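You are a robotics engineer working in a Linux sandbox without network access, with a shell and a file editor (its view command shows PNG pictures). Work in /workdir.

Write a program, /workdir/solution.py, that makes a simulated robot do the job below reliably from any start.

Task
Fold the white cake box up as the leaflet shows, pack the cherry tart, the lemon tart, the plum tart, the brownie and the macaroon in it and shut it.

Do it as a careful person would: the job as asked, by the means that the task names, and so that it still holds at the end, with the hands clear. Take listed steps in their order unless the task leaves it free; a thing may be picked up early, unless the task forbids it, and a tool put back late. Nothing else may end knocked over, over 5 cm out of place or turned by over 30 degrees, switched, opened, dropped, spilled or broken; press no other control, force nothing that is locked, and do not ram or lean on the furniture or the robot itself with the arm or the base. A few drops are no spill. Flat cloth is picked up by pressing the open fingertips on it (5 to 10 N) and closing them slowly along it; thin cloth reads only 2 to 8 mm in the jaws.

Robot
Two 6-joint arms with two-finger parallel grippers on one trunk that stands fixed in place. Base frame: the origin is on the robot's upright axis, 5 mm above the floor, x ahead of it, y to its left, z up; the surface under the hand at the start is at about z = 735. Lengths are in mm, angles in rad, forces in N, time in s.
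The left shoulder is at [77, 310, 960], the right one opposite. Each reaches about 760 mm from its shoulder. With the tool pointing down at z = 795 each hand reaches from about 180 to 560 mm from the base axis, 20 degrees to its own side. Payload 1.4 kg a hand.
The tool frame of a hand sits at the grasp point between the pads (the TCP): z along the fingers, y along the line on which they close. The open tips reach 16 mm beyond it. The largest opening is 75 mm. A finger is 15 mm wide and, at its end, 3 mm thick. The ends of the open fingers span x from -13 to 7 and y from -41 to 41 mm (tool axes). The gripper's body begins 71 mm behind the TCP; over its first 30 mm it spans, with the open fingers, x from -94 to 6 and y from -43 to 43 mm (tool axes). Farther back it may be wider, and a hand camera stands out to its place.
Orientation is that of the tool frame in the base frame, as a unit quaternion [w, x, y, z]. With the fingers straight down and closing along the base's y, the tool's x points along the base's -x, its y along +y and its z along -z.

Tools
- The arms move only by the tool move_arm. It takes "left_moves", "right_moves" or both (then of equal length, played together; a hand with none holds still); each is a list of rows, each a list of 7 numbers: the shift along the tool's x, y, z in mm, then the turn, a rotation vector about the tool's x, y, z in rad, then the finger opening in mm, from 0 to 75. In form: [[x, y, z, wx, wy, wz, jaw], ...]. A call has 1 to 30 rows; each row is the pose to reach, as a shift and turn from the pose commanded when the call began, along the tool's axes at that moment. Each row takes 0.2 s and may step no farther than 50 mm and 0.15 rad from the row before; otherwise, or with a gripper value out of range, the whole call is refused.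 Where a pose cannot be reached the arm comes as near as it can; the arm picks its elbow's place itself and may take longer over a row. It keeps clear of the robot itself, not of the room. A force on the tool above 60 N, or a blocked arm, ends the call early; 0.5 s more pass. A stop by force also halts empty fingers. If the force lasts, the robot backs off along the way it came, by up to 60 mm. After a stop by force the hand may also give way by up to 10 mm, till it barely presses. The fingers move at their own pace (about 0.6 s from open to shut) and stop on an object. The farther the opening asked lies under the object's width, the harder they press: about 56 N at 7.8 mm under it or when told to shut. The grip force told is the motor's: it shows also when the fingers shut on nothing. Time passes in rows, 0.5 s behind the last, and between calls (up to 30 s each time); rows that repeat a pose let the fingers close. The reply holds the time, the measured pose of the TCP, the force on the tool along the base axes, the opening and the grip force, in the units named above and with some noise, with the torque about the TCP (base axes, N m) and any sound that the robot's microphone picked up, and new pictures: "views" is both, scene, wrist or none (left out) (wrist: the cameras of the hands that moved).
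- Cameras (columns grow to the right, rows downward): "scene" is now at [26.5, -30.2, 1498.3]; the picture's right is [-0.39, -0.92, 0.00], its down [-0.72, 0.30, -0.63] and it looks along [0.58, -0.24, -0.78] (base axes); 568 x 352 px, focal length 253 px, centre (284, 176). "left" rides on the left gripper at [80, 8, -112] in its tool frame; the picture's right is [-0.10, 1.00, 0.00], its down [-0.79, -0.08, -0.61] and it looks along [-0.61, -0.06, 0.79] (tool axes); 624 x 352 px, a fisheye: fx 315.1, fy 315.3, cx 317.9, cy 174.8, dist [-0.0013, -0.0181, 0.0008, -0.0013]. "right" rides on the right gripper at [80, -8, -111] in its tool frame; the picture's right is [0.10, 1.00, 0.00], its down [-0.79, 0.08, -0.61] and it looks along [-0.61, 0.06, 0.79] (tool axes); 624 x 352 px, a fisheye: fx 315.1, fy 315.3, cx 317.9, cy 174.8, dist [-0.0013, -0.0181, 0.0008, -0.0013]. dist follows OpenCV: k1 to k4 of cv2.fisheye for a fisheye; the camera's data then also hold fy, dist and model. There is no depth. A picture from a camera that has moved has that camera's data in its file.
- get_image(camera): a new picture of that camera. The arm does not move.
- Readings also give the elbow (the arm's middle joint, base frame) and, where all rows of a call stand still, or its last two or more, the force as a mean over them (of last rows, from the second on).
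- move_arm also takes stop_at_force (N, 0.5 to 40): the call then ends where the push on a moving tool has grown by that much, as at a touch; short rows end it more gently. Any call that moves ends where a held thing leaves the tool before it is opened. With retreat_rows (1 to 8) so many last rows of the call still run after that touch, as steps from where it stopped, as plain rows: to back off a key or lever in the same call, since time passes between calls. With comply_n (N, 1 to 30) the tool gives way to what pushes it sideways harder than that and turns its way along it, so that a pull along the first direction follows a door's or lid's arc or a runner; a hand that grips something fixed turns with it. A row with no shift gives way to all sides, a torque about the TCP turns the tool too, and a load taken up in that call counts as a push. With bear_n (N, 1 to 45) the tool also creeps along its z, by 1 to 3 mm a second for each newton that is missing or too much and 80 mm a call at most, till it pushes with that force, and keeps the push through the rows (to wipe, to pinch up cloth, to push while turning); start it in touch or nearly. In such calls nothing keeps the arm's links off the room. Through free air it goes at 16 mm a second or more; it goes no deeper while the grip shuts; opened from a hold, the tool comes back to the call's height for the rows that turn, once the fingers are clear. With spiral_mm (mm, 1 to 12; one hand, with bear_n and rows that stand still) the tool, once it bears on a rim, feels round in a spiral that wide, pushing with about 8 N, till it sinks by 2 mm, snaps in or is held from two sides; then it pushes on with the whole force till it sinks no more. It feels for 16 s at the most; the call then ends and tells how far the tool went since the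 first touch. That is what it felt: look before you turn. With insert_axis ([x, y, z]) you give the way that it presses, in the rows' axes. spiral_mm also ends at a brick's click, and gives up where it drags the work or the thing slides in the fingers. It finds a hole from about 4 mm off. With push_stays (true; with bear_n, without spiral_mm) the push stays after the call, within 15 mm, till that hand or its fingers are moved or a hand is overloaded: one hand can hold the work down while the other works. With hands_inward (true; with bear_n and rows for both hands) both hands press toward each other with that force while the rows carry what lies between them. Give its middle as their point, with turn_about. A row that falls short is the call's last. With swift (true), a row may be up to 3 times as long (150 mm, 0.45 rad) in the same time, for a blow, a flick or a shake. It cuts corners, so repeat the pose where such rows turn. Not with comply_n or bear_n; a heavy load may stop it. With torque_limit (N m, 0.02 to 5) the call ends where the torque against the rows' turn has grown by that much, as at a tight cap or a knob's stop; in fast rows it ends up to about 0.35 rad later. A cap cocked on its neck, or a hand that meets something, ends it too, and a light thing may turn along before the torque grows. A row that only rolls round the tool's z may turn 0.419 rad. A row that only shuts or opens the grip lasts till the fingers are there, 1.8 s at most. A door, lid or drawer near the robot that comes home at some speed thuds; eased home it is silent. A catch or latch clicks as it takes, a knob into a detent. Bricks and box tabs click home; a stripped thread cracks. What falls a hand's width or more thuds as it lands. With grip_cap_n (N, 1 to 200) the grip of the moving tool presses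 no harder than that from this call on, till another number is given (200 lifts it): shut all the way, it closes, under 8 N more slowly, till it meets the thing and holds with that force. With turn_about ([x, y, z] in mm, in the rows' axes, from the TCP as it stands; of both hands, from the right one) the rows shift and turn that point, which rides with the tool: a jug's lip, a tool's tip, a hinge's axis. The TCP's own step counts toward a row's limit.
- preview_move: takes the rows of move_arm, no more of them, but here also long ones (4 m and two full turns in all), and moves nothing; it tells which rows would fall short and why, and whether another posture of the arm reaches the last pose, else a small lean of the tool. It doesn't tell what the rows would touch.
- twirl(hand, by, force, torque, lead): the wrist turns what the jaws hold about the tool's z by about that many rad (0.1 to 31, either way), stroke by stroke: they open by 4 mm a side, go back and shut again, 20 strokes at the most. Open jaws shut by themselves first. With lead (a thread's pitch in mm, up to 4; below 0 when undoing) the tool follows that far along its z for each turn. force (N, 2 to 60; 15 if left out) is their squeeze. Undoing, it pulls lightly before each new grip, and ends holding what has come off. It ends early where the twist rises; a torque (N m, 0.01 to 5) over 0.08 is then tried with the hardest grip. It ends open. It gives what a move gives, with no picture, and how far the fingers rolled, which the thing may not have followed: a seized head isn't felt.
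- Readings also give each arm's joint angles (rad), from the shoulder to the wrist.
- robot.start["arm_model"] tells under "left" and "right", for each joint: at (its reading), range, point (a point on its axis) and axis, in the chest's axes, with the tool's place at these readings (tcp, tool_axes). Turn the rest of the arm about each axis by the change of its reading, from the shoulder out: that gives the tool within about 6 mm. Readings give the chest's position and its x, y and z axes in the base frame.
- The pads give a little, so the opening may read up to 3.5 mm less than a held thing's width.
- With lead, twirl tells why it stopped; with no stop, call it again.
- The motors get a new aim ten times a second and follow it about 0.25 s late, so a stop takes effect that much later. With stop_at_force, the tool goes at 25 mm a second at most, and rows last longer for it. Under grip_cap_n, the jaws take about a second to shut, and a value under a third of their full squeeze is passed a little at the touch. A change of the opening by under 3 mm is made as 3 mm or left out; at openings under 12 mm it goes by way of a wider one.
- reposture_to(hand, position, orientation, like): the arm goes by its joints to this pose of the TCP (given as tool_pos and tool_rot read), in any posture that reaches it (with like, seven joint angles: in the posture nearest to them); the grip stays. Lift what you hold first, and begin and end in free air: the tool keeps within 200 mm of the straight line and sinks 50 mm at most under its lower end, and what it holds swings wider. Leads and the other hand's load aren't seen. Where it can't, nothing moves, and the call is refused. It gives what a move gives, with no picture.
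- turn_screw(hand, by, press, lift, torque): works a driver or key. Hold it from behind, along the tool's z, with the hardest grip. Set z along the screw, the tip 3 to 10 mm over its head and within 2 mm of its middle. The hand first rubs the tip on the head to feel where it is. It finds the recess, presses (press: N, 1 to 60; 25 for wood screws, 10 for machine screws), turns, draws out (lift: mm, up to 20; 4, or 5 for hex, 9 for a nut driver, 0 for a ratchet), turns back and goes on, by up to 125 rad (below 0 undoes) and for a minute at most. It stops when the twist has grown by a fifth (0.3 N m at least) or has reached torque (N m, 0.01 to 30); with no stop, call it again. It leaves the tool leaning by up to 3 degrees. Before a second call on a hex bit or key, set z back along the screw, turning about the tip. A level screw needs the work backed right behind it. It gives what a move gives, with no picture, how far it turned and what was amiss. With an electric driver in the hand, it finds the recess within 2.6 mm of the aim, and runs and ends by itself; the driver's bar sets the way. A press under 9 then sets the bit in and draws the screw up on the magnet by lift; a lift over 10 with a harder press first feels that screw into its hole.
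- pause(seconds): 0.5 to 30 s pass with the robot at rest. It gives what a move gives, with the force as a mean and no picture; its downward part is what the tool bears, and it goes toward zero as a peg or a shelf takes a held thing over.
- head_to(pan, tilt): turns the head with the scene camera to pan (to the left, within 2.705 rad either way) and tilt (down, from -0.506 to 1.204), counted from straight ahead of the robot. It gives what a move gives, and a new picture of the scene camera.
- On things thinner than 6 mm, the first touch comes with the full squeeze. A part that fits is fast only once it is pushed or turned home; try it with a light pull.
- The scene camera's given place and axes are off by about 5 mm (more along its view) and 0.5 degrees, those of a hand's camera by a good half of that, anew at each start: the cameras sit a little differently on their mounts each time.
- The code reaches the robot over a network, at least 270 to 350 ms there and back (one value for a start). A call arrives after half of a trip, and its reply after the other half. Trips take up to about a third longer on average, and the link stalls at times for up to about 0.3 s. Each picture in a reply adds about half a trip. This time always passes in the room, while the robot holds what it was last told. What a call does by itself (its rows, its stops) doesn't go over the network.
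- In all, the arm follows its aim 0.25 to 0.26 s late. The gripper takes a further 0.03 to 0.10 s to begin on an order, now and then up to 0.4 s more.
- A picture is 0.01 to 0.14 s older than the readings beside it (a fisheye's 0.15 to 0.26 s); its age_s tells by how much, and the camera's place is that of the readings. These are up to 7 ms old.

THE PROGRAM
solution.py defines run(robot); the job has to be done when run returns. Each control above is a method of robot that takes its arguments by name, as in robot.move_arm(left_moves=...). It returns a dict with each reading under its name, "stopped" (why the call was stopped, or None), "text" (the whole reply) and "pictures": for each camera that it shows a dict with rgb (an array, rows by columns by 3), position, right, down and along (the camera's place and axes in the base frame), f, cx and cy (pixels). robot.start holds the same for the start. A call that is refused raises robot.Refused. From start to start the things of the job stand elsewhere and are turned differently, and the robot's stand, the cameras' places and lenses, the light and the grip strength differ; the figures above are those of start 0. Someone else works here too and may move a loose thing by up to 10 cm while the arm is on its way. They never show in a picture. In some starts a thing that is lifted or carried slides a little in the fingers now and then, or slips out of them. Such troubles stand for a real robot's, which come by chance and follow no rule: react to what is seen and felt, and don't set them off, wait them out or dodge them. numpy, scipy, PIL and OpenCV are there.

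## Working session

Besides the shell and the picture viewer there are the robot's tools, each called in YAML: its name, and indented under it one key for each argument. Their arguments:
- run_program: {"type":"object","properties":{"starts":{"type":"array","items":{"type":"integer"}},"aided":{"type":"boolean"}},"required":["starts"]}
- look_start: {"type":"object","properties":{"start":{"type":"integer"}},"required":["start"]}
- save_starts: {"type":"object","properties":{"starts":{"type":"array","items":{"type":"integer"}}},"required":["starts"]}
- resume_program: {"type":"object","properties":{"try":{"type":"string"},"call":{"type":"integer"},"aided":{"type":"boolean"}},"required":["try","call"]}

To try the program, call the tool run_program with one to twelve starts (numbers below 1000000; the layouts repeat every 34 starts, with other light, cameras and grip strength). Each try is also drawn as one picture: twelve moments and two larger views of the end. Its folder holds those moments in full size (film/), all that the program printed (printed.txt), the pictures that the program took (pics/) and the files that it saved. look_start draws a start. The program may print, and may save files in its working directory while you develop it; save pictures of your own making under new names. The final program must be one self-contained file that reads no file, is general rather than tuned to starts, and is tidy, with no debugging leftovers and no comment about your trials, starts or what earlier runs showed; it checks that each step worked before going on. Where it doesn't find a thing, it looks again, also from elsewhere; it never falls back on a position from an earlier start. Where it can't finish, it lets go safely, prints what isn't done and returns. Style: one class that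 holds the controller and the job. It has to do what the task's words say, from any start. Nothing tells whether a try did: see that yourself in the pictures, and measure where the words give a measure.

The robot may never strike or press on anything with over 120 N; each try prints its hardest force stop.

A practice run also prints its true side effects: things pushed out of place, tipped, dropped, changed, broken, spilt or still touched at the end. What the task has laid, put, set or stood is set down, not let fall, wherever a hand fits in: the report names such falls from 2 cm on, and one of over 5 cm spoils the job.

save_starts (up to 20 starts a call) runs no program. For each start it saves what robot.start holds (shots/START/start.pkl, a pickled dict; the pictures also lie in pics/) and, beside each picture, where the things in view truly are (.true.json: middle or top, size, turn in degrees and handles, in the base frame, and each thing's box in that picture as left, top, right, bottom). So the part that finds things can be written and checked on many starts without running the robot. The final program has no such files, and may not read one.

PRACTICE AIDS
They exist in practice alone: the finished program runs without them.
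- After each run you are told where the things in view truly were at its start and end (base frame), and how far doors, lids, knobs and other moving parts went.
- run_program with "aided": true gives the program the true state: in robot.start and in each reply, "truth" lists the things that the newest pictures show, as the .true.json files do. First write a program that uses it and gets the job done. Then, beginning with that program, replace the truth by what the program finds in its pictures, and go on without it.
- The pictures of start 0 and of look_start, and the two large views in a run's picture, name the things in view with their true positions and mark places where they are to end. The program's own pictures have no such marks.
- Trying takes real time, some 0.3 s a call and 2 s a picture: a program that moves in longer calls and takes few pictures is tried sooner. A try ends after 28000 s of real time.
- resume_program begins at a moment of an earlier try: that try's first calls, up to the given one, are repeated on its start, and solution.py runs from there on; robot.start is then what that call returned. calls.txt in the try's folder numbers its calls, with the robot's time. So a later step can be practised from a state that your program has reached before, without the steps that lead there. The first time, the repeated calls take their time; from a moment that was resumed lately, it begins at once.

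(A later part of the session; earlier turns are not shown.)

```bash
cd /workdir/dev; cat p1_arm.py; cat dbg.py
```

```text
class CakeBoxPacker:
    def __init__(self, robot):
        self.robot = robot
        self.reading = dict(robot.start)
        self.chest = np.array([0, 0, robot.start['chest position'][2]])
        self.mount = {hand: np.zeros(3) for hand in HANDS}
        self.x = np.zeros(35 + len(NAMES))
        offsets = [.015, .025, .025, .035, .035, .05]
        self.P = np.diag(np.r_[[300, 300, 12, .001, .001, 2], offsets, SLACK_SD, offsets, SLACK_SD,
                               [5, 5, 7, .009, .009, .009], [.01] * (len(NAMES) - 1)] ** 2)
        self.x[[*PLACE, 2]] = *WORKPLACE, 740.
        self.aim, self.goal = {}, {}
        for hand in HANDS:
            self.aim[hand], self.goal[hand] = self.joints(hand), Way(self.tool(hand), 75.)
        self.rims = self.rim_points()
        self.skin = self.skin_points()
        self.hulls = [ConvexHull(part).equations for part in [FINGER] + BODY]
        self.scenery = {}
        self.table = self.free = np.full(GRID.shape[:2], 100, np.float32)
        self.calibrated, self.adrift = set(), set()
        self.board = np.zeros(GRID.shape[:2], bool)
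        self.white, self.loose, self.packed = {}, {}, {}
        self.clicks = self.failures = 0
        self.slippery = False

    # ------------------------------------------------------------------ kinematics

    def forward(self, hand, q):
        """The tool's pose at these joint angles, the Jacobian, and a point on each joint's axis."""
        R, t = np.eye(3), self.chest
        points, axes = np.empty((6, 3)), np.empty((6, 3))
        for i in range(6):
            points[i], axes[i] = R @ AXIS_POINTS[i] + t, R @ AXES[i]
            R = R @ rotation(AXES[i] * q[i])
            t = points[i] - R @ AXIS_POINTS[i]
        mirror = MIRROR[hand]
        tool = mirror @ pose(R, t) @ TOOL @ mirror
        points, axes = apply(mirror, points), apply(mirror, axes) * mirror[1, 1]
        return tool, np.vstack([np.cross(axes, tool[:3, 3] - points).T, axes.T]), points

    def solve(self, hand, target, leeway=0.):
        """The joint readings that truly put the tool at the target; None if there are none."""
        M = MIRROR[hand] @ nudged(target, -self.x[SLACK[hand]]) @ MIRROR[hand] @ inverse(TOOL)
        wrist = apply(M, AXIS_POINTS[5]) - self.chest - AXIS_POINTS[0]
        swing = np.arctan2(wrist[1], wrist[0])
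        R = rotation(-swing * UP) @ M[:3, :3]
        pitch, bend, roll = np.arctan2(R[0, 1], R[2, 1]), np.arccos(np.clip(R[1, 1], -1, 1)), np.arctan2(R[1, 0], -R[1, 2])
        pitch = (pitch + np.pi / 2) % (2 * np.pi) - np.pi / 2
        out, up = np.hypot(*wrist[:2]) - 20 - 74 * np.sin(pitch), wrist[2] - 74 * np.cos(pitch)
        upper, fore, kink = 264., np.hypot(60, 245), np.arctan2(60, 245)
        cosine = (out ** 2 + up ** 2 - upper ** 2 - fore ** 2) / (2 * upper * fore)
        if abs(cosine) > 1:
            return None
        elbow = np.arccos(cosine)
        shoulder = np.arctan2(out, up) - np.arctan2(fore * np.sin(elbow), upper + fore * cosine)
        q = np.array([swing, shoulder, elbow + kink, pitch - shoulder - elbow - kink, bend, roll]) - self.x[OFFSETS[hand]]
        return q if np.all((q > SPAN[0] - leeway) & (q < SPAN[1] + leeway)) else None

    def joints(self, hand):
        return np.delete(self.reading[hand + '_joint angles'], 2)

    def read_tool(self, hand):
        return pose(self.forward(hand, self.joints(hand))[0][:3, :3], self.reading[hand + '_tool_pos'])

    def tool(self, hand, x=None):
        """Where the tool truly is, as far as the filter knows."""
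        x = self.x if x is None else x
        q = self.joints(hand)
        bent = gap(self.forward(hand, q)[0], self.forward(hand, q + x[OFFSETS[hand]])[0])
        return nudged(nudged(self.read_tool(hand), bent), x[SLACK[hand]])

    # ------------------------------------------------------------------ motion

    def call(self, name, **arguments):
        before = {hand: self.read_tool(hand) for hand in HANDS}
        reply = getattr(self.robot, name)(**arguments)
        self.reading.update(reply)
        self.clicks += sum(line.count('click') for line in reply['text'].splitlines() if line.startswith('heard'))
        for hand in HANDS:
            moved = gap(before[hand], self.read_tool(hand))
            keep = np.exp(-np.linalg.norm(moved[:3]) / 200 - np.linalg.norm(moved[3:]))
            part = SLACK[hand]
            self.x[part] *= keep
            self.P[part] *= keep
            self.P[:, part] *= keep
            self.P[part, part] += np.diag((1 - keep ** 2) * SLACK_SD ** 2)
        return reply

    def rows(self, hand, ways, speed):
        """Waypoints cut into steps of one row each."""
        rows, here = [], self.goal[hand]
        for way in ways:
            way = way._replace(jaw=here.jaw if way.jaw is None else way.jaw)
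            twist, stride = gap(here.pose, way.pose), .2 * (way.speed or speed)
            count = int(np.ceil(max(np.linalg.norm(twist[:3]) / min(stride, 40), np.abs(way.push - here.push)[:3].max() / 8,
                                    np.linalg.norm(twist[3:]) / min(.12, stride / 120), 1)))
            rows += [Way(nudged(here.pose, twist * share), way.jaw, here.push + (way.push - here.push) * share)
                     for share in np.arange(1, count + 1) / count]
            here = way
        return rows

    def give(self, hand, q, push):
        """How far the soft joints give under a push."""
        return push @ self.forward(hand, q)[1] / STIFFNESS if push.any() else np.zeros(6)

    def sprung(self, hand, q, push):
        """The command under which the joints rest at q and exert the push, or as much of it as they may."""
        give = self.give(hand, q, push)
        return q + give * MOST_GIVE / max(MOST_GIVE, *np.abs(give))

    def aims(self, hand, rows):
        """The joint angles to command for the rows, each joint led by its friction."""
        aims, at, lead = [], self.joints(hand), 0.
        for row in rows:
            q = self.solve(hand, row.pose, leeway=.1)
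            if q is None:
                raise Trouble(f'the {hand} arm cannot reach a pose')
            want = np.clip((q - at) / .003, -1, 1)
            lead = np.where(np.abs(want) > .1, want, .6 * lead)
            at = np.clip(at, q + (lead - 1) * JOINT_LAG, q + (lead + 1) * JOINT_LAG)
            aims.append(self.sprung(hand, q, row.push) + lead * JOINT_LAG)
        return np.clip(aims, SPAN[0] + .004, SPAN[1] - .004)

    def note_halt(self, hands):
        """After a stop the robot commands the hands to where they are."""
        for hand in hands:
            self.aim[hand], self.goal[hand] = self.joints(hand), Way(self.tool(hand), self.goal[hand].jaw)
            self.adrift.add(hand)

    def move(self, speed=200., hold=0, views=None, grip=None, slips=4, **ways):
        """Takes one or both hands through their waypoints, and holds the last for some rows.

        The robot stops when the card slides out of a grip; the move is then taken up again, so many times at most.
        """
        rows = {hand: self.rows(hand, way, speed) for hand, way in ways.items()}
        count = max(map(len, rows.values())) + hold
        rows = {hand: own + own[-1:] * (count - len(own)) for hand, own in rows.items()}
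        aims = {hand: np.vstack([self.aim[hand], self.aims(hand, own)]) for hand, own in rows.items()}
        poses = {hand: [self.forward(hand, q)[0] for q in own] for hand, own in aims.items()}
        places = [0.]
        for k in range(count):
            size = np.max([np.linalg.norm(gap(own[k], own[k + 1]).reshape(2, 3), axis=1) / [48, .144] for own in poses.values()])
            places += list(np.linspace(k, k + 1, int(size) + 2)[1:])
        for first in range(1, len(places), 30):
            part = places[first:first + 30]
            arguments = {'views': views} if views and part[-1] == count else {}
            if grip:
                arguments['grip_cap_n'] = grip
            sent = {hand: np.transpose([np.interp(part, range(count + 1), own) for own in aims[hand].T]) for hand in rows}
            for hand in rows:
                back = inverse(self.forward(hand, self.aim[hand])[0])
                moves = [back @ self.forward(hand, q)[0] for q in sent[hand]]
                arguments[hand + '_moves'] = [[*map(float, M[:3, 3]), *map(float, rotvec(M[:3, :3])),
                                               float(rows[hand][int(np.ceil(place)) - 1].jaw)] for M, place in zip(moves, part)]
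            reply = self.call('move_arm', **arguments)
            for hand in rows:
                self.aim[hand], self.goal[hand] = sent[hand][-1], rows[hand][int(np.ceil(part[-1])) - 1]
            if reply['stopped'] or 'out of reach' in reply['text']:
                rest = {hand: [way] for hand, way in self.goal.items() if way.push.any()}
                self.note_halt(HANDS if reply['stopped'] else rows)
                slip = re.search(r'row (\d+).*left the tool', reply['stopped'] or '')
                if not (slip and slips):
                    raise Trouble(f"a move ended early ({reply['stopped'] or 'out of reach'})")
                done = min(int(part[int(slip[1]) - 1]), count - 1)
                return self.move(speed, 0, views, grip, slips - 1, **rest | {hand: own[done:] for hand, own in rows.items()})
        return reply

    # ------------------------------------------------------------------ keeping clear

    @staticmethod
    def skin_points():
        """Points all over the flat blank, for each panel."""
        skin = {}
        for name, (_, _, _, outline) in PANELS.items():
            low, high = np.min(outline, 0) + .5, np.max(outline, 0) - .5
            grid = np.stack(np.meshgrid(*(np.linspace(a, b, int((b - a) / 11) + 2) for a, b in zip(low, high))), -1)
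            grid = grid.reshape(-1, 2)[inside(outline, grid.reshape(-1, 2))]
            skin[name] = np.c_[grid, np.full(len(grid), CARD / 2)]
        return skin

    def box_points(self, x=None):
        box = self.box(x)
        return np.vstack([apply(box @ M, self.skin[name]) for name, M in self.panel_poses(x).items()])

    def arm_points(self, hand, way=None):
        """Points all over a hand and points along its arm's links: as they are now, or at a waypoint."""
        q = self.joints(hand) if way is None else self.solve(hand, way.pose, leeway=.1)
        tool, _, joints = self.forward(hand, q + self.x[OFFSETS[hand]])
        finger = FILLED[0] + [0, (way or self.goal[hand]).jaw / 2, 0]
        return (apply(tool, np.vstack([finger, finger * [1, -1, 1], *FILLED[1:]])),
                np.linspace(joints[1:4], joints[2:5], 6).reshape(-1, 3))

    def off_trunk(self, hand, way):
        """How far from the trunk the hand is commanded at a waypoint."""
        q = self.solve(hand, way.pose, leeway=.1)
        if q is None:
            return -1000.
        x, y, z = (apply(self.forward(hand, self.sprung(hand, q, way.push))[0], np.vstack(self.hand_parts(way.jaw))) - self.chest).T
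        return np.max([x - 178, np.minimum(z + 50, x - 110), np.abs(y) - 470], 0).min()

    def clearance(self, hand, way, points, other=None):
        """How far a hand and its arm stay from the points, the trunk and the other arm (at a waypoint, if given)."""
        to_trunk = self.off_trunk(hand, way)
        if to_trunk < -100:
            return to_trunk
        other_parts, other_links = self.arm_points(OTHER[hand], other)
        local = apply(inverse(way.pose), np.vstack([points, other_parts]))
        local = local[np.abs(local - [0, 0, -87]).max(1) < 170]
        finger = np.c_[local[:, 0], np.abs(local[:, 1]) - way.jaw / 2, local[:, 2]]
        room = [(own @ hull[:, :3].T + hull[:, 3]).max(1).min(initial=60)
                for own, hull in zip([finger] + [local] * len(BODY), self.hulls)]
        parts, links = self.arm_points(hand, way)
        high = points[points[:, 2] > links[:, 2].min() - 110]
        room += [cdist(links, high).min(initial=110) - 50, cdist(links, other_links).min() - 100,
                 cdist(links, other_parts).min() - 55, cdist(parts, other_links).min() - 55]
        return min(to_trunk, *room)

    def ease(self, hand, way):
        """How far a waypoint lies inside the arm's reach, roughly in mm."""
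        q = self.solve(hand, way.pose)
        if q is None:
            return -1000.
        both = np.array([q, self.sprung(hand, q, way.push)])
        to_stretch = 516 * (1 - np.cos((both[:, 2].min() - .24) / 2))
        to_stops = np.minimum(both - SPAN[0], SPAN[1] - both) - [.03, .03, .03, .03, .08, .03]
        return min(1.5 * (to_stretch - 2), 300 * to_stops.min(), 23 + 130 * (MOST_GIVE - np.abs(self.give(hand, q, way.push)).max()))

    def room(self, hand, ways, points, other=None):
        """The least ease and clearance along waypoints, and table under the fingertips where they press down.

        The other hand is taken to be parked, or at the waypoint given.
        """
        least = 1000.
        for way in ways:
            least = min(least, self.ease(hand, way))
            if way.push[2] < -10:
                tips = apply(way.pose, TIP + np.outer([-.5, .5], [0, way.jaw, 0]))
                least = min(least, sample(self.table, cells(tips)[None]).min())
            if least < 0:
                return least
        for way in ways:
            least = min(least, self.clearance(hand, way, points, other or PARKED[OTHER[hand]]))
            if least < 0:
                break
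        return least

    def roomiest(self, options, room):
        """The first option with ample room (a later one after failures), else the one with the most: its room and itself."""
        best, ample = (-1000., None), 0
        for option in options:
            own = room(option)
            if own > min(best[0], AMPLE):
                best = (own, option)
            ample += own > AMPLE
            if ample > self.failures:
                break
        return best

    def obstacles(self, box=True):
        points = np.vstack([np.zeros((0, 3)), *self.scenery.values(), *([self.box_points(), self.contents()] if box else [])])
        return points[points[:, 2] > self.x[2] + 6]

    def lifted(self, hand, M, height):
        """The pose raised, and drawn in towards the shoulder as far as its reach needs."""
        inward = unit((SHOULDER[hand] - M[:3, 3]) * [1, 1, 0])
        for shift in (0, 1, -1, 2, -2, 3, 4, 6):
            raised = pose(p=height * (UP + shift * inward / 8)) @ M
            if not height or self.ease(hand, Way(raised)) > 0:
                return raised
        return None

    def route(self, hand, target, jaw):
        """Waypoints up, across and down to the target that keep as clear of everything as can be."""
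        here, points, routes = self.goal[hand], self.obstacles(), []
        for level in self.x[2] + np.array([45, 90, 140, 200, 260, 320]):
            ends = [self.lifted(hand, M, max(0., level - M[2, 3])) for M in (here.pose, target)]
            a, b = (None if M is None else self.solve(hand, M, leeway=.1) for M in ends)
            if a is None or b is None:
                continue
            across = [Way(nudged(self.forward(hand, q + self.x[OFFSETS[hand]])[0], self.x[SLACK[hand]]), jaw)
                      for q in np.linspace(a, b, int(np.abs(b - a).max() / .08) + 2)]
            lowest = min(apply(way.pose, np.vstack(self.hand_parts(jaw)))[:, 2].min() for way in across) - self.x[2]
            room = min(lowest, *(self.clearance(hand, way, points) for way in across))
            routes.append((room, [Way(ends[0], here.jaw), *across[1:], Way(target, jaw, speed=120)]))
            if room > 18:
                break
        room, ways = max(routes, key=lambda route: route[0], default=(-1, None))
        if room < 0:
            raise Trouble(f'there is no clear way for the {hand} hand')
        return ways

    def travel(self, hand, target, jaw=None, **options):
        jaw = self.goal[hand].jaw if jaw is None else jaw
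        return self.move(**{hand: self.route(hand, target, jaw)}, **options)

    def park(self, *hands):
        """Takes hands out of the way. After a stop, which shifts an arm's command, that is set anew."""
        for hand in hands:
            if np.abs(gap(self.goal[hand].pose, PARKED[hand].pose)).max() > .01:
                self.travel(hand, PARKED[hand].pose, 75., grip=200)
            if hand in self.adrift:
                tool = self.forward(hand, self.aim[hand])[0]
                self.call('reposture_to', hand=hand, position=tool[:3, 3].tolist(), like=np.insert(self.aim[hand], 2, 0).tolist(),
                          orientation=np.roll(Rotation.from_matrix(tool[:3, :3]).as_quat(), 1).tolist())
                self.adrift.remove(hand)

    @staticmethod
    def downward(hand, point, roll=0., lean=0.):
        """Axes of a hand over a point: its camera turned by roll from the shoulder's side, its fingers leaning away."""
        out = unit((point - SHOULDER[hand]) * [1, 1, 0])
        across = np.cross(UP, out)
        return about(across, -lean) @ about(UP, roll) @ np.array([-out, across, -UP]).T

    def vantage(self, hand, point, distance, rolls=(0, 40, -40, 80, -80)):
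        """A clear pose from which the hand's camera sees the point, just above the fingertips."""
        points = self.obstacles()
        for lean in (0, 15, -15, 30, 45, 58):
            for roll in rolls:
                R = self.downward(hand, point, roll, lean)
                M = pose(R, point - R @ ([80, 0, -112] + distance * unit([-.52, 0, 1])))
                if self.room(hand, [Way(M, 75.)], points) > 12:
                    return M
        raise Trouble(f'the {hand} camera cannot be brought to look at a place')
import pickle, time, sys, copy, traceback
np.set_printoptions(precision=1,suppress=True,linewidth=220)
TN={'right front ear':'fearR','left front ear':'fearL','right back ear':'bearR','left back ear':'bearL','right side':'sideR','left side':'sideL','front wall':'front','wall top':'top','inner wall':'inner','back wall':'back','lid':'lid','lid flap':'flap','right lid wing':'wingR','left lid wing':'wingL'}
def FAKE(s): return type(s.robot).__name__=='Fake'
def short(c):
    if isinstance(c,Stance): return f'{c.hand[0]}{c.flip:+d}/{c.along:.0f}/{c.pitch}'
    if callable(c): return c.__name__[:5]
    if isinstance(c,(tuple,list)): return '('+' '.join(map(short,c))+')'
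    return f'{c:.0f}' if isinstance(c,float) else str(c)
class Dev(CakeBoxPacker):
    def __init__(s,robot):
        s.log=[]; s.truth={}; s.tt={}; s.ncall=0; s.lines=[]; s.left=None
        super().__init__(robot)
        if 'STATE' in globals():
            import base64,zlib; st=pickle.loads(zlib.decompress(base64.b64decode(STATE))); s.__dict__.update(st); s.goal={h:Way(*g) for h,g in s.goal.items()}; s.reading.update(robot.start if not FAKE(s) else {})
        s.rims=s.rim_points(s.clicks>1); s.note(robot.start); s.log.append(('start',robot.start,None))
    def say(s,*a):
        s.lines.append(f'{s.ncall:3d} '+' '.join(map(str,a)))
    def state(s):
        d={k:copy.deepcopy(v) if k not in('table','free','scenery','board') else v for k,v in s.__dict__.items() if k not in('robot','log','rims','skin','hulls','goal','reading','lines') and not callable(v)}
        d['goal']={h:tuple(g) for h,g in s.goal.items()}; d['reading']={k:v for k,v in s.reading.items() if k not in('pictures','truth','text')}; return d
    def note(s,r):
        for t in r.get('truth',[]):
            n=t['name'].replace('white cake box ',''); n=TN.get(n,n); s.truth[n]=t; s.tt[n]=s.ncall
    def call(s,name,**a):
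        pre=s.state(); r=super().call(name,**a); s.ncall+=1; s.note(r)
        stack=[f.name for f in traceback.extract_stack()[:-1] if f.name not in('move','call','travel','<lambda>')]
        s.log.append((name,r,dict(pre=pre,n=s.ncall,args=a,tag='/'.join(stack[-3:]))))
        for l in r['text'].split('\n'):
            if ('reach' in l or 'heard' in l) and not r['stopped']: s.say('!!',l[:150],stack[-1])
        if r['stopped']: s.say('!!',r['stopped'][:75],stack[-1])
        return r
    def errors(s):
        b=s.truth.get('white cake box'); out=''
        if s.tt.get('white cake box')==s.ncall:
            e=s.x[:3]+[0,0,1.5]-b['centre']; y=np.degrees(wrapped(s.x[5]-np.radians(b['yaw'])))
            if abs(e).max()>4.5 or abs(y)>1.5 or b['tilt']: out+=f" ERR box{e} {y:.1f} t{b['tilt']}"
        for n in NAMES[1:]:
            if s.tt.get(n)==s.ncall and abs(s.truth[n]['now']-s.angle(n))>(5 if n not in('top','inner') else 8): out+=f" ERR {n} {s.angle(n):.0f}/{s.truth[n]['now']:.0f}"
        return out
    def see(s,reply,*changed,**kw):
        if FAKE(s):
            if s.angle('inner')>70: s.clicks=2
            if changed in(('back','lid'),('lid',)): s.loosen(back=(88,1),lid=(93,1))
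            if changed==('lid','flap') and s.angle('lid')>70: s.loosen(flap=(90,1))
            return np.ones((2,len(NAMES)))*30
        s.log[-1][2]['see']=(s.x.copy(),s.P.copy(),changed,dict(s.mount)); was=s.x[PLACE]
        t=super().see(reply,*changed,**kw); d=s.x[PLACE]-was; d[2]=np.degrees(d[2]); e=s.errors(); q=t[0].sum()/t[1].sum()
        if changed or e or q<.72 or abs(d).max()>5: s.say('  see',f'{q:.2f}',*(f'{n}={s.angle(n):.0f}' for n in changed),f'moved {d}' if abs(d).max()>3 else '',e)
        return t
    def bend(s,name,st,*a):
        r=super().bend(name,st,*a); s.say(f"  bend {name} plan {r[0]:.0f} jaw {s.goal[st.hand].jaw:.0f} w {s.reading[st.hand+'_gripper_width']:.0f} g {s.reading[st.hand+'_grasp_force']}"); return r
    def prise(s,name,st,*a):
        r=super().prise(name,st,*a); s.say(f"  bend {name} plan {r[0]:.0f} lift {s.reading[st.hand+'_gripper_width']:.0f} {s.reading[st.hand+'_grasp_force']}"); return r
    def unbend(s,h,*a):
        d=gap(s.tool(h),s.goal[h].pose)[:3]@a[0].args[0][:3,1]; abs(d)>12 and s.say(f'  drift {d:.0f}'); return super().unbend(h,*a)
    def level_on(s,h,make,axis):
        n=len(s.log); t=super().level_on(h,make,axis); s.say(f'  level {t:.1f} P{-make(0).push[2]:.0f}'+'*'*int(s.slippery),','.join(f"{10*axis@r[h+'_moment']:.0f}" for _,r,_ in s.log[n:])); return t
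    def find_fingertips(s,h,p):
        ok=super().find_fingertips(h,p); s.say('  tips',h,ok,s.mount[h]); return ok
    def make_room(s,steps):
        s.left=len(steps); t=time.process_time(); c=super().make_room(steps); s.say(steps[0].what.upper(),short(c),f'room {steps[0].plan()[0]:.0f} cpu {time.process_time()-t:.0f}'); return c
    def slide(s,target):
        s.say('SLIDE',s.x[PLACE]*[1,1,57.3],'->',target*[1,1,57.3]); super().slide(target)
    def drag(s,step):
        a=s.x[PLACE]; super().drag(step); s.say('DRAG',a*[1,1,57.3],'->',s.x[PLACE]*[1,1,57.3])
    def draw_board(s):
        if s.left: return
        a=GRID[s.board].mean(0); n=s.ncall; super().draw_board(); s.ncall>n and s.say('BOARD',a,'->',GRID[s.board].mean(0))
    def close_on(s,h,kind,way):
        n=s.ncall; super().close_on(h,kind,way); s.say('  grip',s.ncall-n,f'{s.goal[h].jaw:.1f}',s.reading[h+'_gripper_width'],s.reading[h+'_grasp_force'])
    def slide_grip(s,path):
        g,p=super().slide_grip(path); len(path)>2 and s.say('  grip',short(g),len(p),'of',len(path)); return g,p
    def failed(s,step,t):
        s.say('FAIL',str(t)[:110],[f'{f.name}:{f.lineno}' for f in traceback.extract_tb(t.__traceback__)][1:]); s.let_go()
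    def note_pastry(s,kind,place):
        super().note_pastry(kind,place); t=s.truth.get(kind)
        if t and s.tt[kind]==s.ncall and not FAKE(s) and s.ncall>8:
            e=place-[*t['centre'][:2],t['foot_top_z'][0],t['yaw']]; e[3]=(e[3]+45)%90-45 if kind=='brownie' else 0
            if abs(e[:3]).max()>18 or traceback.extract_stack()[-2].name=='find_near': s.say('  ',kind,'in' if kind in s.packed else 'at',place[:2].round(),'err',e.round(),'tilt',t['tilt'])
    def find_near(s,hand,reply,kind,place):
        if FAKE(s): return s.note_pastry(kind,place)
        super().find_near(hand,reply,kind,place)
    def find_pastries(s,view):
        if not(FAKE(s) and s.ncall>4): super().find_pastries(view)
    def survey(s):
        if 'STATE' not in globals(): super().survey()
    def steps(s): return super().steps()[-(s.left or 99):]
    def overlay(s,name,pic,x=None,k=2):
        x=s.x if x is None else x; mask=s.hidden(name,pic)
        im=cv2.resize(pic['rgb'],None,fx=k,fy=k,interpolation=cv2.INTER_CUBIC)
        cs,_=cv2.findContours(cv2.resize(mask.astype(np.uint8),None,fx=k,fy=k),cv2.RETR_LIST,cv2.CHAIN_APPROX_NONE); cv2.drawContours(im,cs,-1,(0,0,255),1)
        idx,P,uv,n,w=s.view_of_rims(name,pic,mask,x)
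        if len(idx):
            way,st=s.edges_near(s.whiteness(pic),mask,uv,n,3)
            for p,g in zip(uv,(st>.2)&(abs(way)<1.5)): cv2.circle(im,tuple(int(v) for v in (p+.5)*k),1,(0,255,0) if g else (255,0,0),-1)
        return im
    def save(s):
        open('notes.txt','w').write('\n'.join(s.lines)+'\n')
        if not FAKE(s): s.log.append(('end',{},dict(pre=s.state(),n=s.ncall+1))); pickle.dump(s.log,open('log.pkl','wb'))
def run(robot):
    s=getattr(robot,'Dev',Dev)(robot) if type(robot).__name__=='Fake' else Dev(robot)
    try: exp(s)
    except Exception as e: s.say('EXC',repr(e),[f'{f.name}:{f.lineno}' for f in traceback.extract_tb(e.__traceback__)][2:])
    s.say('END t',round(s.reading['t']),'cpu',round(time.process_time())); s.save(); return s
WATCH=('front','top','inner','fearR','fearL','sideR','sideL')
def rep(s,h,cr,*names):
    if FAKE(s) or not s.truth: return
    F=inverse(s.crease(cr)); T=F@s.tool(h); r=s.reading; w=r[h+'_gripper_width']; j=w/2+1.2
    s.say(sorted(apply(T,TIP+[[0,j,0],[0,-j,0]])[:,1:].round().astype(int).tolist()),round(np.degrees(np.arctan2(T[1,2],-T[2,2]))),'F',(F[:3,:3]@r[h+'_ft_force']).round(),'w',w,'g',r[h+'_grasp_force'],[round(s.truth[k]['now']) if s.tt.get(k)==s.ncall else '-' for k in names],s.truth['white cake box']['centre'],s.truth['white cake box']['tilt'],tab(s) if 'inner' in names else '')
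def tab(s):
    a=np.radians(np.cumsum([s.truth[k]['now'] for k in WATCH[:3]])); L=np.array([41.2,6.8,41.7]); return f'tab {-86.5-L@np.cos(a):.1f}/{1.5+L@np.sin(a):.1f}'
```

```bash
cd /workdir/dev; sed -i 's/if merit < .3 or np.linalg.norm(found/if merit < .19 or np.linalg.norm(found/' p6_pack.py; W=150 ./nt.sh 148_110 300 420
```

```text
301 grip 8 34.1 37.6 2.5
304 brownie in [370. -50.] err [-5. 1. -4. -1.] tilt 0
304 PACK THE MACAROON (left (447 120 760 -30 15 0 6) (416 -84 751 0 15 0 6)) room 21 cpu 1
310 macaroon at [441. 120.] err [-13. 7. 1. 0.] tilt 0
311 macaroon at [439. 119.] err [-15. 6. 1. 0.] tilt 0
325 grip 13 40.9 39.3 3.7
328 macaroon in [422. -83.] err [-8. 4. 1. 0.] tilt 0
328 SHUT THE LID (l+1/0/28 r-1/0/12) room 18 cpu 0
330 see 0.54 
335 see 0.88 moved [1.2 7.1 -2.4] 
337 see 0.74 moved [1.3 -10.9 -0.7] ERR back 85/91 ERR lid 79/72 ERR flap 88/82
338 see 0.75 moved [1.1 -7.8 -0.2] 
339 see 0.62 moved [0.1 7.3 0. ] ERR flap 80/114
344 !! stopped in row 4 (left hand): the held thing left the tool; the commanded p tuck
349 see 0.71 lid=58 moved [-8.2 31.5 -4.2] ERR back 87/81 ERR lid 58/66 ERR flap 83/66
352 FAIL the lid did not go right down ['shut:2082', 'bring_down:2067', 'press_lid:2052']
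357 see 0.80 back=50 lid=60 flap=70 moved [-1.6 9.4 -1.7] 
358 see 0.75 back=49 lid=61 flap=62 
358 SHUT THE LID (l+1/0/28 r-1/0/12) room 7 cpu 0
360 see 0.70 
361 see 0.68 
365 see 0.50 ERR lid 58/73
367 see 0.70 moved [-0.6 -3.8 -1. ] ERR flap 88/58
375 FAIL the flap did not go in behind the front wall ['shut:2082', 'bring_down:2066', 'tuck:2033']
378 see 0.72 back=53 lid=59 flap=19 moved [-4.8 1.1 -7.5] 
379 see 0.79 back=90 lid=90 flap=50 ERR lid 90/57 ERR flap 50/23
379 SHUT THE LID (l+1/0/18 r-1/0/12) room 6 cpu 0
381 FAIL the lid does not stay down ['shut:2088']
382 see 0.76 back=52 lid=57 flap=47 ERR flap 47/23
383 see 0.81 back=54 lid=56 flap=24 
383 SHUT THE LID (l+1/0/8 r-1/0/12) room 6 cpu 0
385 see 0.63 
390 see 0.63 ERR lid 59/75
392 see 0.55 moved [-0.4 -3.9 -0.3] ERR flap 88/23
401 see 0.67 lid=93 moved [5.8 40.4 1.3] ERR back 87/74 ERR lid 93/62 ERR flap 84/-5
404 see 0.66 lid=93 moved [1.8 5.7 -0.3] ERR front 82/89 ERR back 88/68 ERR lid 93/62
405 see 0.58 back=59 lid=53 ERR front 82/89 ERR lid 53/59 ERR flap 84/-10
408 FAIL the lid does not stay down ['shut:2088']
408 END t 1506 cpu 165
```

```bash
cd /workdir/dev; cat nt.sh sm.sh part.sh mk.sh; cat ov.py; ls ../runs | tail -15
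```

```text
#!/bin/bash
# compact notes: nt.sh RUN_START [from] [to]
r=${1%_*}; n=${1#*_}
sed -E 's/ ?ERR top [0-9\/]+ ERR inner [0-9\/]+//; s/ ?ERR box\[[^]]*\] -?[0-9.]+ t0//; s/  +/ /g; s/\[ /[/g' /workdir/runs/${r}_start$n/notes.txt | grep -vE '^ ?[0-9]+ see 0\.(7[2-9]|[89][0-9]) *$' | awk -v a=${2:-0} -v b=${3:-9999} '$1>=a && $1<=b' | cut -c1-${W:-170}
#!/bin/bash
# sm.sh RUN : failures and stops of each start
for d in /workdir/runs/$1_start*; do echo "== ${d##*/}: slides $(grep -c 'SLIDE\|DRAG' $d/notes.txt)"; grep -E 'FAIL|EXC|END|!!' $d/notes.txt | grep -v 'held thing left' | sed 's/  */ /g' | cut -c1-${W:-170} | head -${N:-12}; cat $d/printed.txt | tail -1 | cut -c1-100; done
#!/bin/bash
# part.sh RUN_START CALL 'from step' 'to step'
cd /workdir; (cat dev/e_part.py; echo "FROM,TO='$3','$4'") > /tmp/e_part.py; dev/mk.sh /tmp/e_part.py runs/${1%_*}_start${1#*_} $2
#!/bin/bash
# mk.sh [expfile] [run folder, call number to resume after]
cd /workdir; cat dev/p[0-9]*_*.py dev/dbg.py > dev/lib.py; cat dev/lib.py ${1:-dev/exp.py} > solution.py
if [ -n "$2" ]; then python3 - "$2" "$3" >> solution.py <<'P'
import sys,pickle,base64,zlib
L=pickle.load(open(sys.argv[1]+'/log.pkl','rb')); e=[e for _,_,e in L if e and e['n']==int(sys.argv[2])+1][0]
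print('STATE=%r'%base64.b64encode(zlib.compress(pickle.dumps(e['pre']))))
P
fi
python3 -c "import solution"
"""ov.py cols scale run:cam:call ... : pictures with the filter's overlay (state after the call's look); cam in capitals: no overlay"""
import sys; sys.path.insert(0,'/workdir/dev')
from logs import *
import solution as S
class R: pass
def at(L,n,after=True):
    rb=R(); rb.start=L[0][1]; st=S.__dict__.pop('STATE',None); s=S.Dev(rb); by={e['n']:(r,e) for _,r,e in L if e}
    s.__dict__.update(copy.deepcopy(by[n+1][1]['pre'])); s.goal={h:S.Way(*g) for h,g in s.goal.items()}; r,e=by[n]
    if not after: s.x,s.P,_,s.mount=copy.deepcopy(e['see'])
    s.log=[('',r,{})]
    return s,r,e
if __name__=='__main__':
    ims=[];lab=[];C={}; k=float(sys.argv[2])
    for a in sys.argv[3:]:
        run,c,ns=a.split(':'); run=runs(run.replace('_','_start'))[0]; L=C.setdefault(run,None) or load(run); C[run]=L
        for n in map(int,ns.split(',')):
            s,r,e=at(L,n)
            for cc,p in r['pictures'].items():
                if cc[0] in c.lower():
                    im=s.overlay(cc,p) if cc[0] in c else cv2.resize(p['rgb'],None,fx=2,fy=2,interpolation=cv2.INTER_CUBIC)
                    if cc=='scene':
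                        u,v=(2*S.project(p,S.apply(S.inverse(s.camera(cc,p)),S.apply(s.box(),[0,30,0])))).astype(int); u=np.clip(u,240,896); v=np.clip(v,135,569); im=im[v-135:v+135,u-240:u+240]
                    ims.append(cv2.resize(im,(int(624*k),int(352*k)),interpolation=cv2.INTER_AREA)); lab.append(f'{run[9:]} {cc[0]}{n}')
    sheet(ims,int(sys.argv[1]),'/tmp/a.png',1,lab)
147_start11
147_start20
147_start67
148_start100
148_start101
148_start102
148_start103
148_start104
148_start105
148_start106
148_start107
148_start108
148_start109
148_start110
148_start111
```

```bash
cd /workdir/dev; rm -f /tmp/*.png; python3 ov.py 3 .8 148_110:SLR:335,337,338,339,349
```

```text
(no output)
```

View /tmp/a.png

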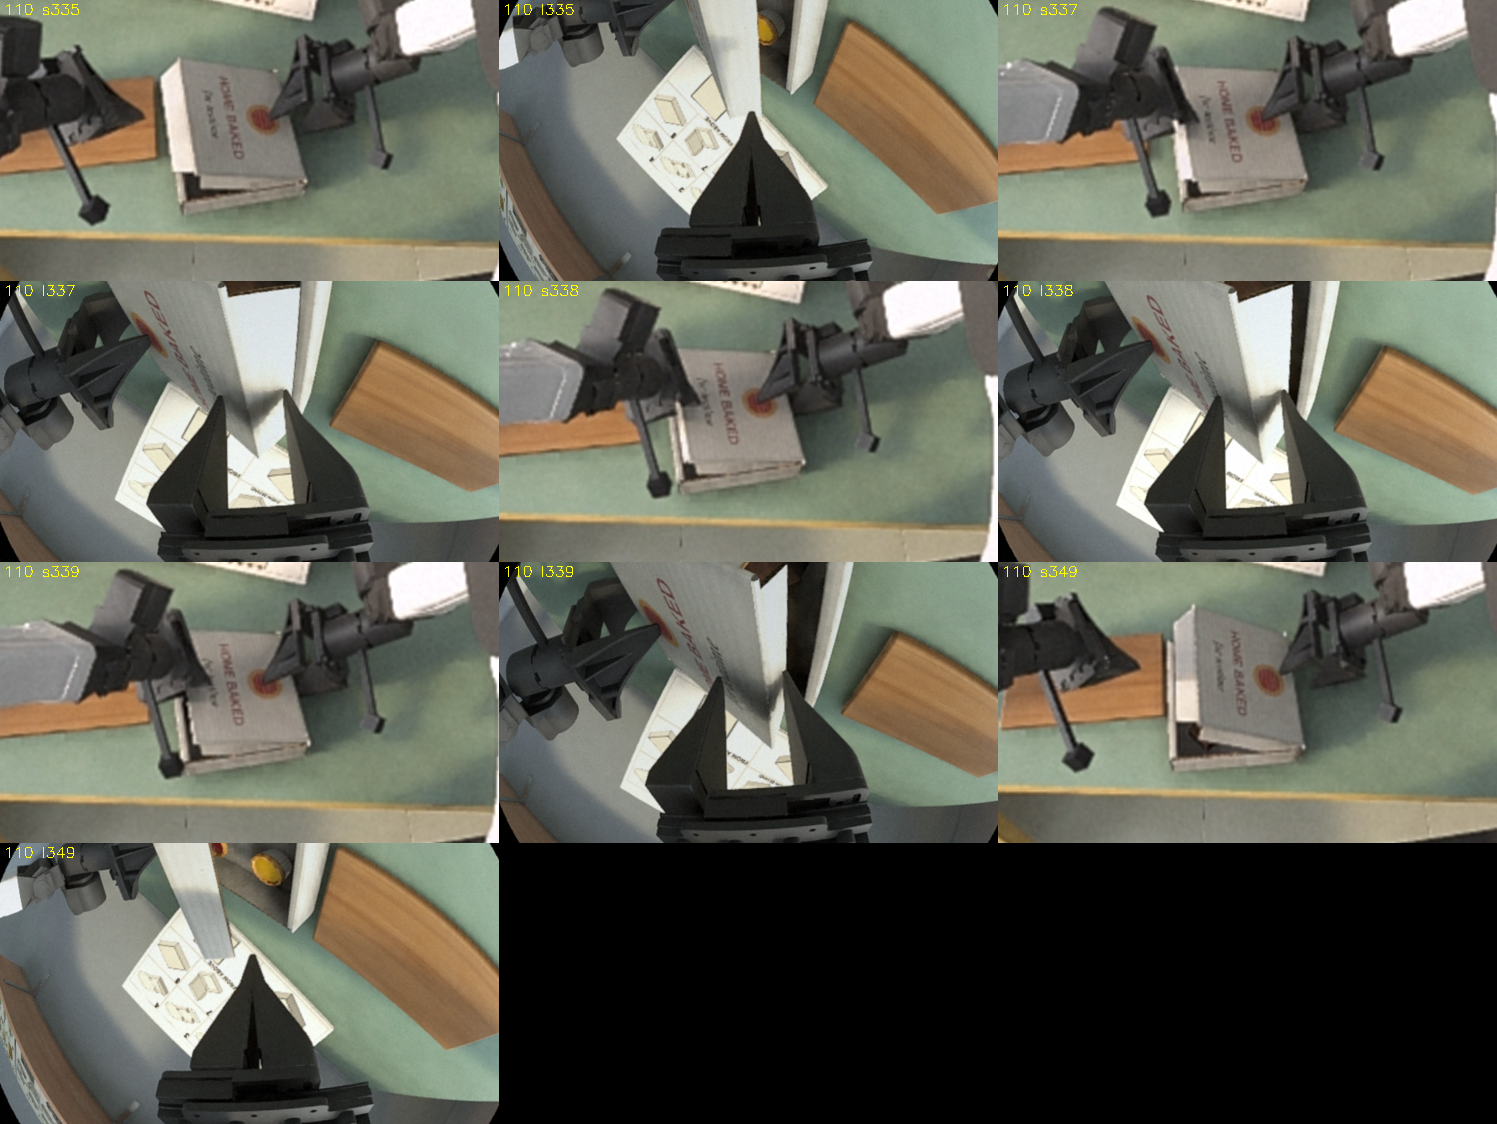

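```bash
cd /workdir/dev; cat > tk.py <<'E'
"""tk.py 148_110 from to: fingertips in the front-crease frame"""
from ov import *
run=runs(sys.argv[1].replace('_','_start'))[0]; L=load(run)
for n in range(int(sys.argv[2]),int(sys.argv[3])+1):
    s,r,e=at(L,n)
    F=S.inverse(s.crease('front')); B=S.inverse(s.crease('back'))
    def tips(h,F):
        w=r[h+'_gripper_width']; return np.array(sorted(S.apply(F@s.tool(h),S.TIP+np.outer([-.5,.5],[0,w,0]))[:,1:].tolist())).round().astype(int).tolist()
    print(n,e['tag'].split('/')[-1],'L',tips('left',F),'w',r['left_gripper_width'],'g',r['left_grasp_force'],'push',(F[:3,:3]@s.goal['left'].push[:3]).round(1)[1:],'R',tips('right',B),(r['stopped'] or '')[:50])
E
python3 tk.py 148_110 335 350; grep -c "held thing left.*tuck" ../runs/1[34]*_start*/notes.txt | grep -v ":0"
```

```text
335 bring_down L [[31, 131], [31, 131]] w 0.0 g 41.3 push [0. 0.] R [[-31, 56], [17, 0]] 
336 tuck L [[-43, 102], [-11, 85]] w 36.1 g 0.3 push [-2.  -0.8] R [[-31, 56], [17, 0]] 
337 tuck L [[-41, 89], [-10, 71]] w 36.1 g 0.4 push [-3.  -0.8] R [[-42, 56], [6, 0]] 
338 tuck L [[-42, 86], [-10, 69]] w 36.1 g 1.7 push [-4.  -0.8] R [[-50, 56], [-2, 0]] 
339 tuck L [[-57, 86], [-26, 69]] w 36.3 g 1.5 push [-5.  -0.8] R [[-42, 56], [6, 0]] 
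340 tuck L [[-56, 71], [-24, 53]] w 36.4 g 2.5 push [-5. -2.] R [[-42, 56], [6, 0]] 
341 tuck L [[-57, 67], [-26, 49]] w 36.1 g 2.2 push [-5.  -3.2] R [[-42, 56], [6, 0]] 
342 tuck L [[-56, 66], [-25, 48]] w 36.4 g 3.0 push [-5.  -4.4] R [[-42, 56], [6, 0]] 
343 tuck L [[-55, 64], [-24, 46]] w 36.5 g 3.5 push [-5.  -5.6] R [[-42, 56], [6, 0]] 
344 tuck L [[-53, 61], [-21, 43]] w 36.9 g 2.4 push [0. 0.] R [[-42, 62], [6, 5]] stopped in row 4 (left hand): the held thing left 
345 tuck L [[-53, 58], [-21, 40]] w 37.1 g 3.5 push [-5.  -6.8] R [[-42, 54], [7, 0]] 
346 tuck L [[-38, 48], [32, 39]] w 69.9 g 0.1 push [ 0.  -6.3] R [[-42, 54], [7, 0]] 
347 press_lid L [[-39, 45], [30, 37]] w 69.9 g 0.0 push [ 0. -6.] R [[-42, 54], [7, 0]] 
348 press_lid L [[-38, 43], [31, 35]] w 69.8 g 0.1 push [ 0. -9.] R [[-42, 54], [7, 0]] 
349 press_lid L [[29, 132], [29, 132]] w 0.0 g 41.4 push [0. 0.] R [[-11, 54], [38, 0]] 
350 bring_down L [[-30, 31], [-30, 31]] w 0.0 g 41.6 push [0. 0.] R [[-11, 54], [38, 0]] 
../runs/131_start10/notes.txt:1
../runs/135_start11/notes.txt:1
../runs/148_start110/notes.txt:1
```

```bash
cd /workdir/dev; cat e_part.py; cat exp.py; cat > e_shut.py <<'E'
def exp(s):
    old=s.move
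    def move(*a,**k):
        tag=[f.name for f in traceback.extract_stack()][-2]
        if tag in('tuck','press_lid') and not a: k.setdefault('views','both')
        r=old(*a,**k)
        if tag in('tuck','press_lid'): rep(s,'left','front','back','lid','flap','wingR','wingL')
        return r
    s.move=move
    s.left=1; steps=s.steps(); s.failures=0
    try: steps[0].do(s.make_room(steps))
    except Trouble as t: s.failed('',t)
E
./mk.sh dev/e_shut.py runs/148_start110 328
```

```text
def exp(s):
    steps=CakeBoxPacker.steps(s); names=[t.what for t in steps]
    a=[i for i,n in enumerate(names) if FROM in n][0]; b=[i for i,n in enumerate(names) if TO in n][0]
    for i in range(a,b+1):
        try: steps[i].do(s.make_room(steps[i:]))
        except Trouble as t: s.failed(steps[i],t); break
def exp(s): s.work()
```

resume_program:
  try: "148_start110"
  call: 328
  aided: true

```text
start 110: the program ran to its end; ended at 1275 s after 19 calls; force stops 0; side effects: lemon tart broken; picture: runs/149_start110/film.png
truly, at the start (base frame, mm): white cake box middle [514.0, -183.0, 751.0], turned 151.0 degrees; cherry tart middle [535.0, 235.0, 772.0], turned 88.0 degrees; white cake box inside top [514.0, -185.0, 752.0], turned 151.0 degrees; lemon tart middle [531.0, 155.0, 772.0], turned 125.0 degrees; plum tart middle [527.0, 75.0, 772.0], turned 162.0 degrees; brownie middle [459.0, 203.0, 773.0], turned 96.0 degrees; macaroon middle [454.0, 113.0, 774.0], turned 88.0 degrees; white cake box right side middle [412.0, -126.0, 751.0], turned to 0.0 degrees (shut 90.0, open 0.0); white cake box right back ear middle [361.0, -220.0, 751.0], turned to 0.0 degrees (shut 90.0, open 0.0); cooling board middle [494.0, 156.0, 755.0], turned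 178.0 degrees; white cake box right front ear middle [465.0, -31.0, 751.0], turned to 0.0 degrees (shut 90.0, open 0.0); white cake box right lid wing middle [318.0, -316.0, 751.0], turned to 0.0 degrees (shut 90.0, open 0.0); white cake box back wall middle [463.0, -277.0, 751.0], turned to -0.0 degrees (shut 90.0, open 0.0); white cake box front wall middle [566.0, -89.0, 751.0], turned to -0.0 degrees (shut 90.0, open 0.0); white cake box wall top middle [578.0, -68.0, 751.0], turned to -0.0 degrees (shut 90.0, open 0.0); white cake box inner wall middle [589.0, -48.0, 751.0], turned to 0.0 degrees (shut 90.0, open 0.0)
truly, at the end (base frame, mm): white cake box middle [423.0, -76.0, 751.0], turned -178.0 degrees; white cake box inside top [423.0, -78.0, 752.0], turned -178.0 degrees; white cake box back wall middle [425.0, -163.0, 771.0], turned to 87.1 degrees (shut 90.0, open 0.0)
truly, parts that move: white cake box right side turns from 90 (shut) to 0 (open) degrees: 0 at the start, 0 to 143.1 on the way, 89.5 at the end; white cake box right back ear turns from 90 (shut) to 0 (open) degrees: 0 at the start, -19.6 to 172 on the way, 89.3 at the end; white cake box right front ear turns from 90 (shut) to 0 (open) degrees: 0 at the start, -19.6 to 143.2 on the way, 89.5 at the end; white cake box right lid wing turns from 90 (shut) to 0 (open) degrees: 0 at the start, 0 to 163.5 on the way, 89.7 at the end; white cake box back wall turns from 90 (shut) to 0 (open) degrees: -0 at the start, -0.6 to 90.8 on the way, 87.1 at the end; white cake box front wall turns from 90 (shut) to 0 (open) degrees: -0 at the start, -0.1 to 89.8 on the way, 89.3 at the end; white cake box wall top turns from 90 (shut) to 0 (open) degrees: -0 at the start, -0.1 to 129.5 on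 the way, 93.1 at the end; white cake box inner wall turns from 90 (shut) to 0 (open) degrees: 0 at the start, -1.2 to 108.9 on the way, 86 at the end
```

```bash
cd /workdir/dev; W=200 ./nt.sh 149_110; grep -c "lid did not go right down\|does not stay down" ../runs/1[34]*_start*/notes.txt | grep -v ":0"; W=160 ./nt.sh 148_106 345 400
```

```text
328 SHUT THE LID (l+1/0/28 r-1/0/12) room 18 cpu 0
330 see 0.53 
335 see 0.88 moved [0.3 7.9 -2.8] 
336 [[-45, 103], [-11, 84]] -28 F [-1. 4. 2.] w 36.1 g 0.1 [91, 68, 76, 90, '-'] [424.0, -78.0, 751.0] 0 
337 [[-53, 89], [-20, 71]] -29 F [-3. 4. 1.] w 36.1 g 0.4 [91, 72, 80, 90, '-'] [425.0, -88.0, 751.0] 0 
337 see 0.75 moved [1.3 -11.8 -0.5] ERR back 85/91 ERR lid 79/72 ERR flap 86/80
338 [[-51, 87], [-17, 68]] -29 F [-1. 5. 0.] w 36.3 g 0.9 [90, 73, 98, 90, '-'] [425.0, -89.0, 751.0] 0 
338 see 0.67 ERR lid 79/73 ERR flap 69/98
339 [[-48, 65], [-14, 46]] -29 F [-2. 5. 2.] w 36.4 g 2.2 [86, 86, 90, 90, '-'] [425.0, -89.0, 751.0] 0 
340 [[-49, 63], [-14, 44]] -29 F [-2. 6. 2.] w 37.3 g 0.8 [86, 87, 89, 90, '-'] [424.0, -89.0, 751.0] 0 
341 [[-36, 43], [36, 34]] -7 F [2. -2. -0.] w 70.3 g 0.2 [87, 94, 85, 90, '-'] [418.0, -72.0, 751.0] 0 
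342 [[-39, 38], [33, 28]] -8 F [-3. 2. 9.] w 70.2 g 0.1 [87, 95, 84, 90, '-'] [421.0, -75.0, 751.0] 0 
343 [[62, 131], [63, 130]] -45 F [2. -0. 1.] w 0.0 g 41.6 [87, 95, 84, 90, '-'] [423.0, -76.0, 751.0] 0 
343 see 0.81 lid=95 moved [-4.2 9.1 1.4] ERR sideL 95/90
344 see 0.79 back=86 lid=96 ERR sideL 95/90
347 END t 1275 cpu 12
../runs/135_start11/notes.txt:1
../runs/135_start57/notes.txt:1
../runs/148_start110/notes.txt:3
346 macaroon in [434. -56.] err [2. -1. -0. 0.] tilt 0
346 SHUT THE LID (l+1/0/8 r-1/0/22) room 42 cpu 0
348 see 0.51 
349 see 0.71 
353 see 0.47 ERR lid 54/66
355 see 0.78 moved [3. -12.1 -0.6] 
356 see 0.67 ERR flap 88/65 ERR fearR 95/90
357 see 0.45 ERR lid 79/84 ERR flap 85/67 ERR fearR 95/90
358 see 0.62 ERR flap 88/67 ERR fearR 95/90
359 see 0.64 ERR box[3. -6.6 -6.2] 0.1 t1 ERR flap 88/67 ERR fearR 95/90
360 see 0.56 ERR box[4. -6.7 -7.2] -0.2 t2 ERR flap 89/67 ERR fearR 96/90
363 FAIL the flap did not bend far enough ['shut:2082', 'bring_down:2066', 'tuck:2027']
366 see 0.69 back=57 lid=46 flap=61 moved [-4.6 10. -2.7] ERR lid 46/51
367 see 0.76 back=52 lid=51 flap=58 
367 SHUT THE LID (l+1/0/18 r-1/0/22) room 43 cpu 0
369 see 0.60 
377 FAIL the box does not look as it should ['shut:2082', 'bring_down:2065', 'see:2211', 'see:898']
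380 see 0.73 back=57 lid=46 flap=56 ERR lid 46/51
381 see 0.77 back=52 lid=51 flap=58 
381 SHUT THE LID (l+1/0/28 r-1/0/28) room 46 cpu 0
383 see 0.66 
388 see 0.81 ERR fearR 96/90
390 see 0.72 moved [0.4 -5.2 -0.3] ERR fearR 96/90
391 see 0.70 ERR fearR 96/90
397 see 0.88 lid=95 moved [-5.9 7.5 1.8] ERR fearR 97/90 ERR sideL 95/90
398 see 0.84 back=88 lid=94 ERR fearR 98/90 ERR sideL 95/90
```

```bash
cd /workdir/dev; python3 - <<'E'
import re
p='p7_shut.py'; t=open(p).read()
t=t.replace("[lid(60, 36, press - .5), *[lid(58, 70, press - .5)] * 3]","[lid(60, 36, 1.5), *[lid(60, 70, 1.5)] * 3]")
open(p,'w').write(t)
E
./mk.sh; python3 tk.py 148_106 353 357; python3 tk.py 148_106 388 393; rm -f /tmp/*.png; python3 ov.py 3 .8 148_106:sl:353,355,374
```

```text
353 bring_down L [[34, 130], [34, 130]] w 0.0 g 36.3 push [0. 0.] R [[-35, 56], [13, 0]] 
354 tuck L [[-52, 107], [-21, 89]] w 36.0 g 0.1 push [-2.  -0.8] R [[-35, 56], [13, 0]] 
355 tuck L [[-42, 88], [-11, 70]] w 36.0 g 0.9 push [-3.  -0.8] R [[-48, 56], [0, 0]] 
356 tuck L [[-43, 84], [-11, 67]] w 36.5 g 2.7 push [-4.  -0.8] R [[-49, 56], [-1, 0]] 
357 tuck L [[-43, 84], [-11, 67]] w 36.5 g 2.4 push [-5.  -0.8] R [[-50, 56], [-1, 0]] 
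388 bring_down L [[38, 131], [38, 131]] w 0.0 g 37.1 push [0. 0.] R [[-42, 57], [5, 0]] 
389 tuck L [[-32, 106], [0, 89]] w 36.0 g 0.1 push [0. 0.] R [[-42, 57], [5, 0]] 
390 tuck L [[-43, 87], [-11, 70]] w 36.2 g 0.8 push [-3.  -0.8] R [[-47, 57], [0, 0]] 
391 tuck L [[-47, 88], [-15, 70]] w 36.2 g 2.0 push [-4.  -0.8] R [[-48, 57], [-1, 0]] 
392 tuck L [[-45, 67], [-13, 50]] w 36.5 g 3.5 push [-4. -2.] R [[-48, 57], [-1, 0]] 
393 tuck L [[-45, 65], [-13, 47]] w 36.7 g 3.5 push [-4.  -3.2] R [[-48, 57], [-1, 0]] 
```

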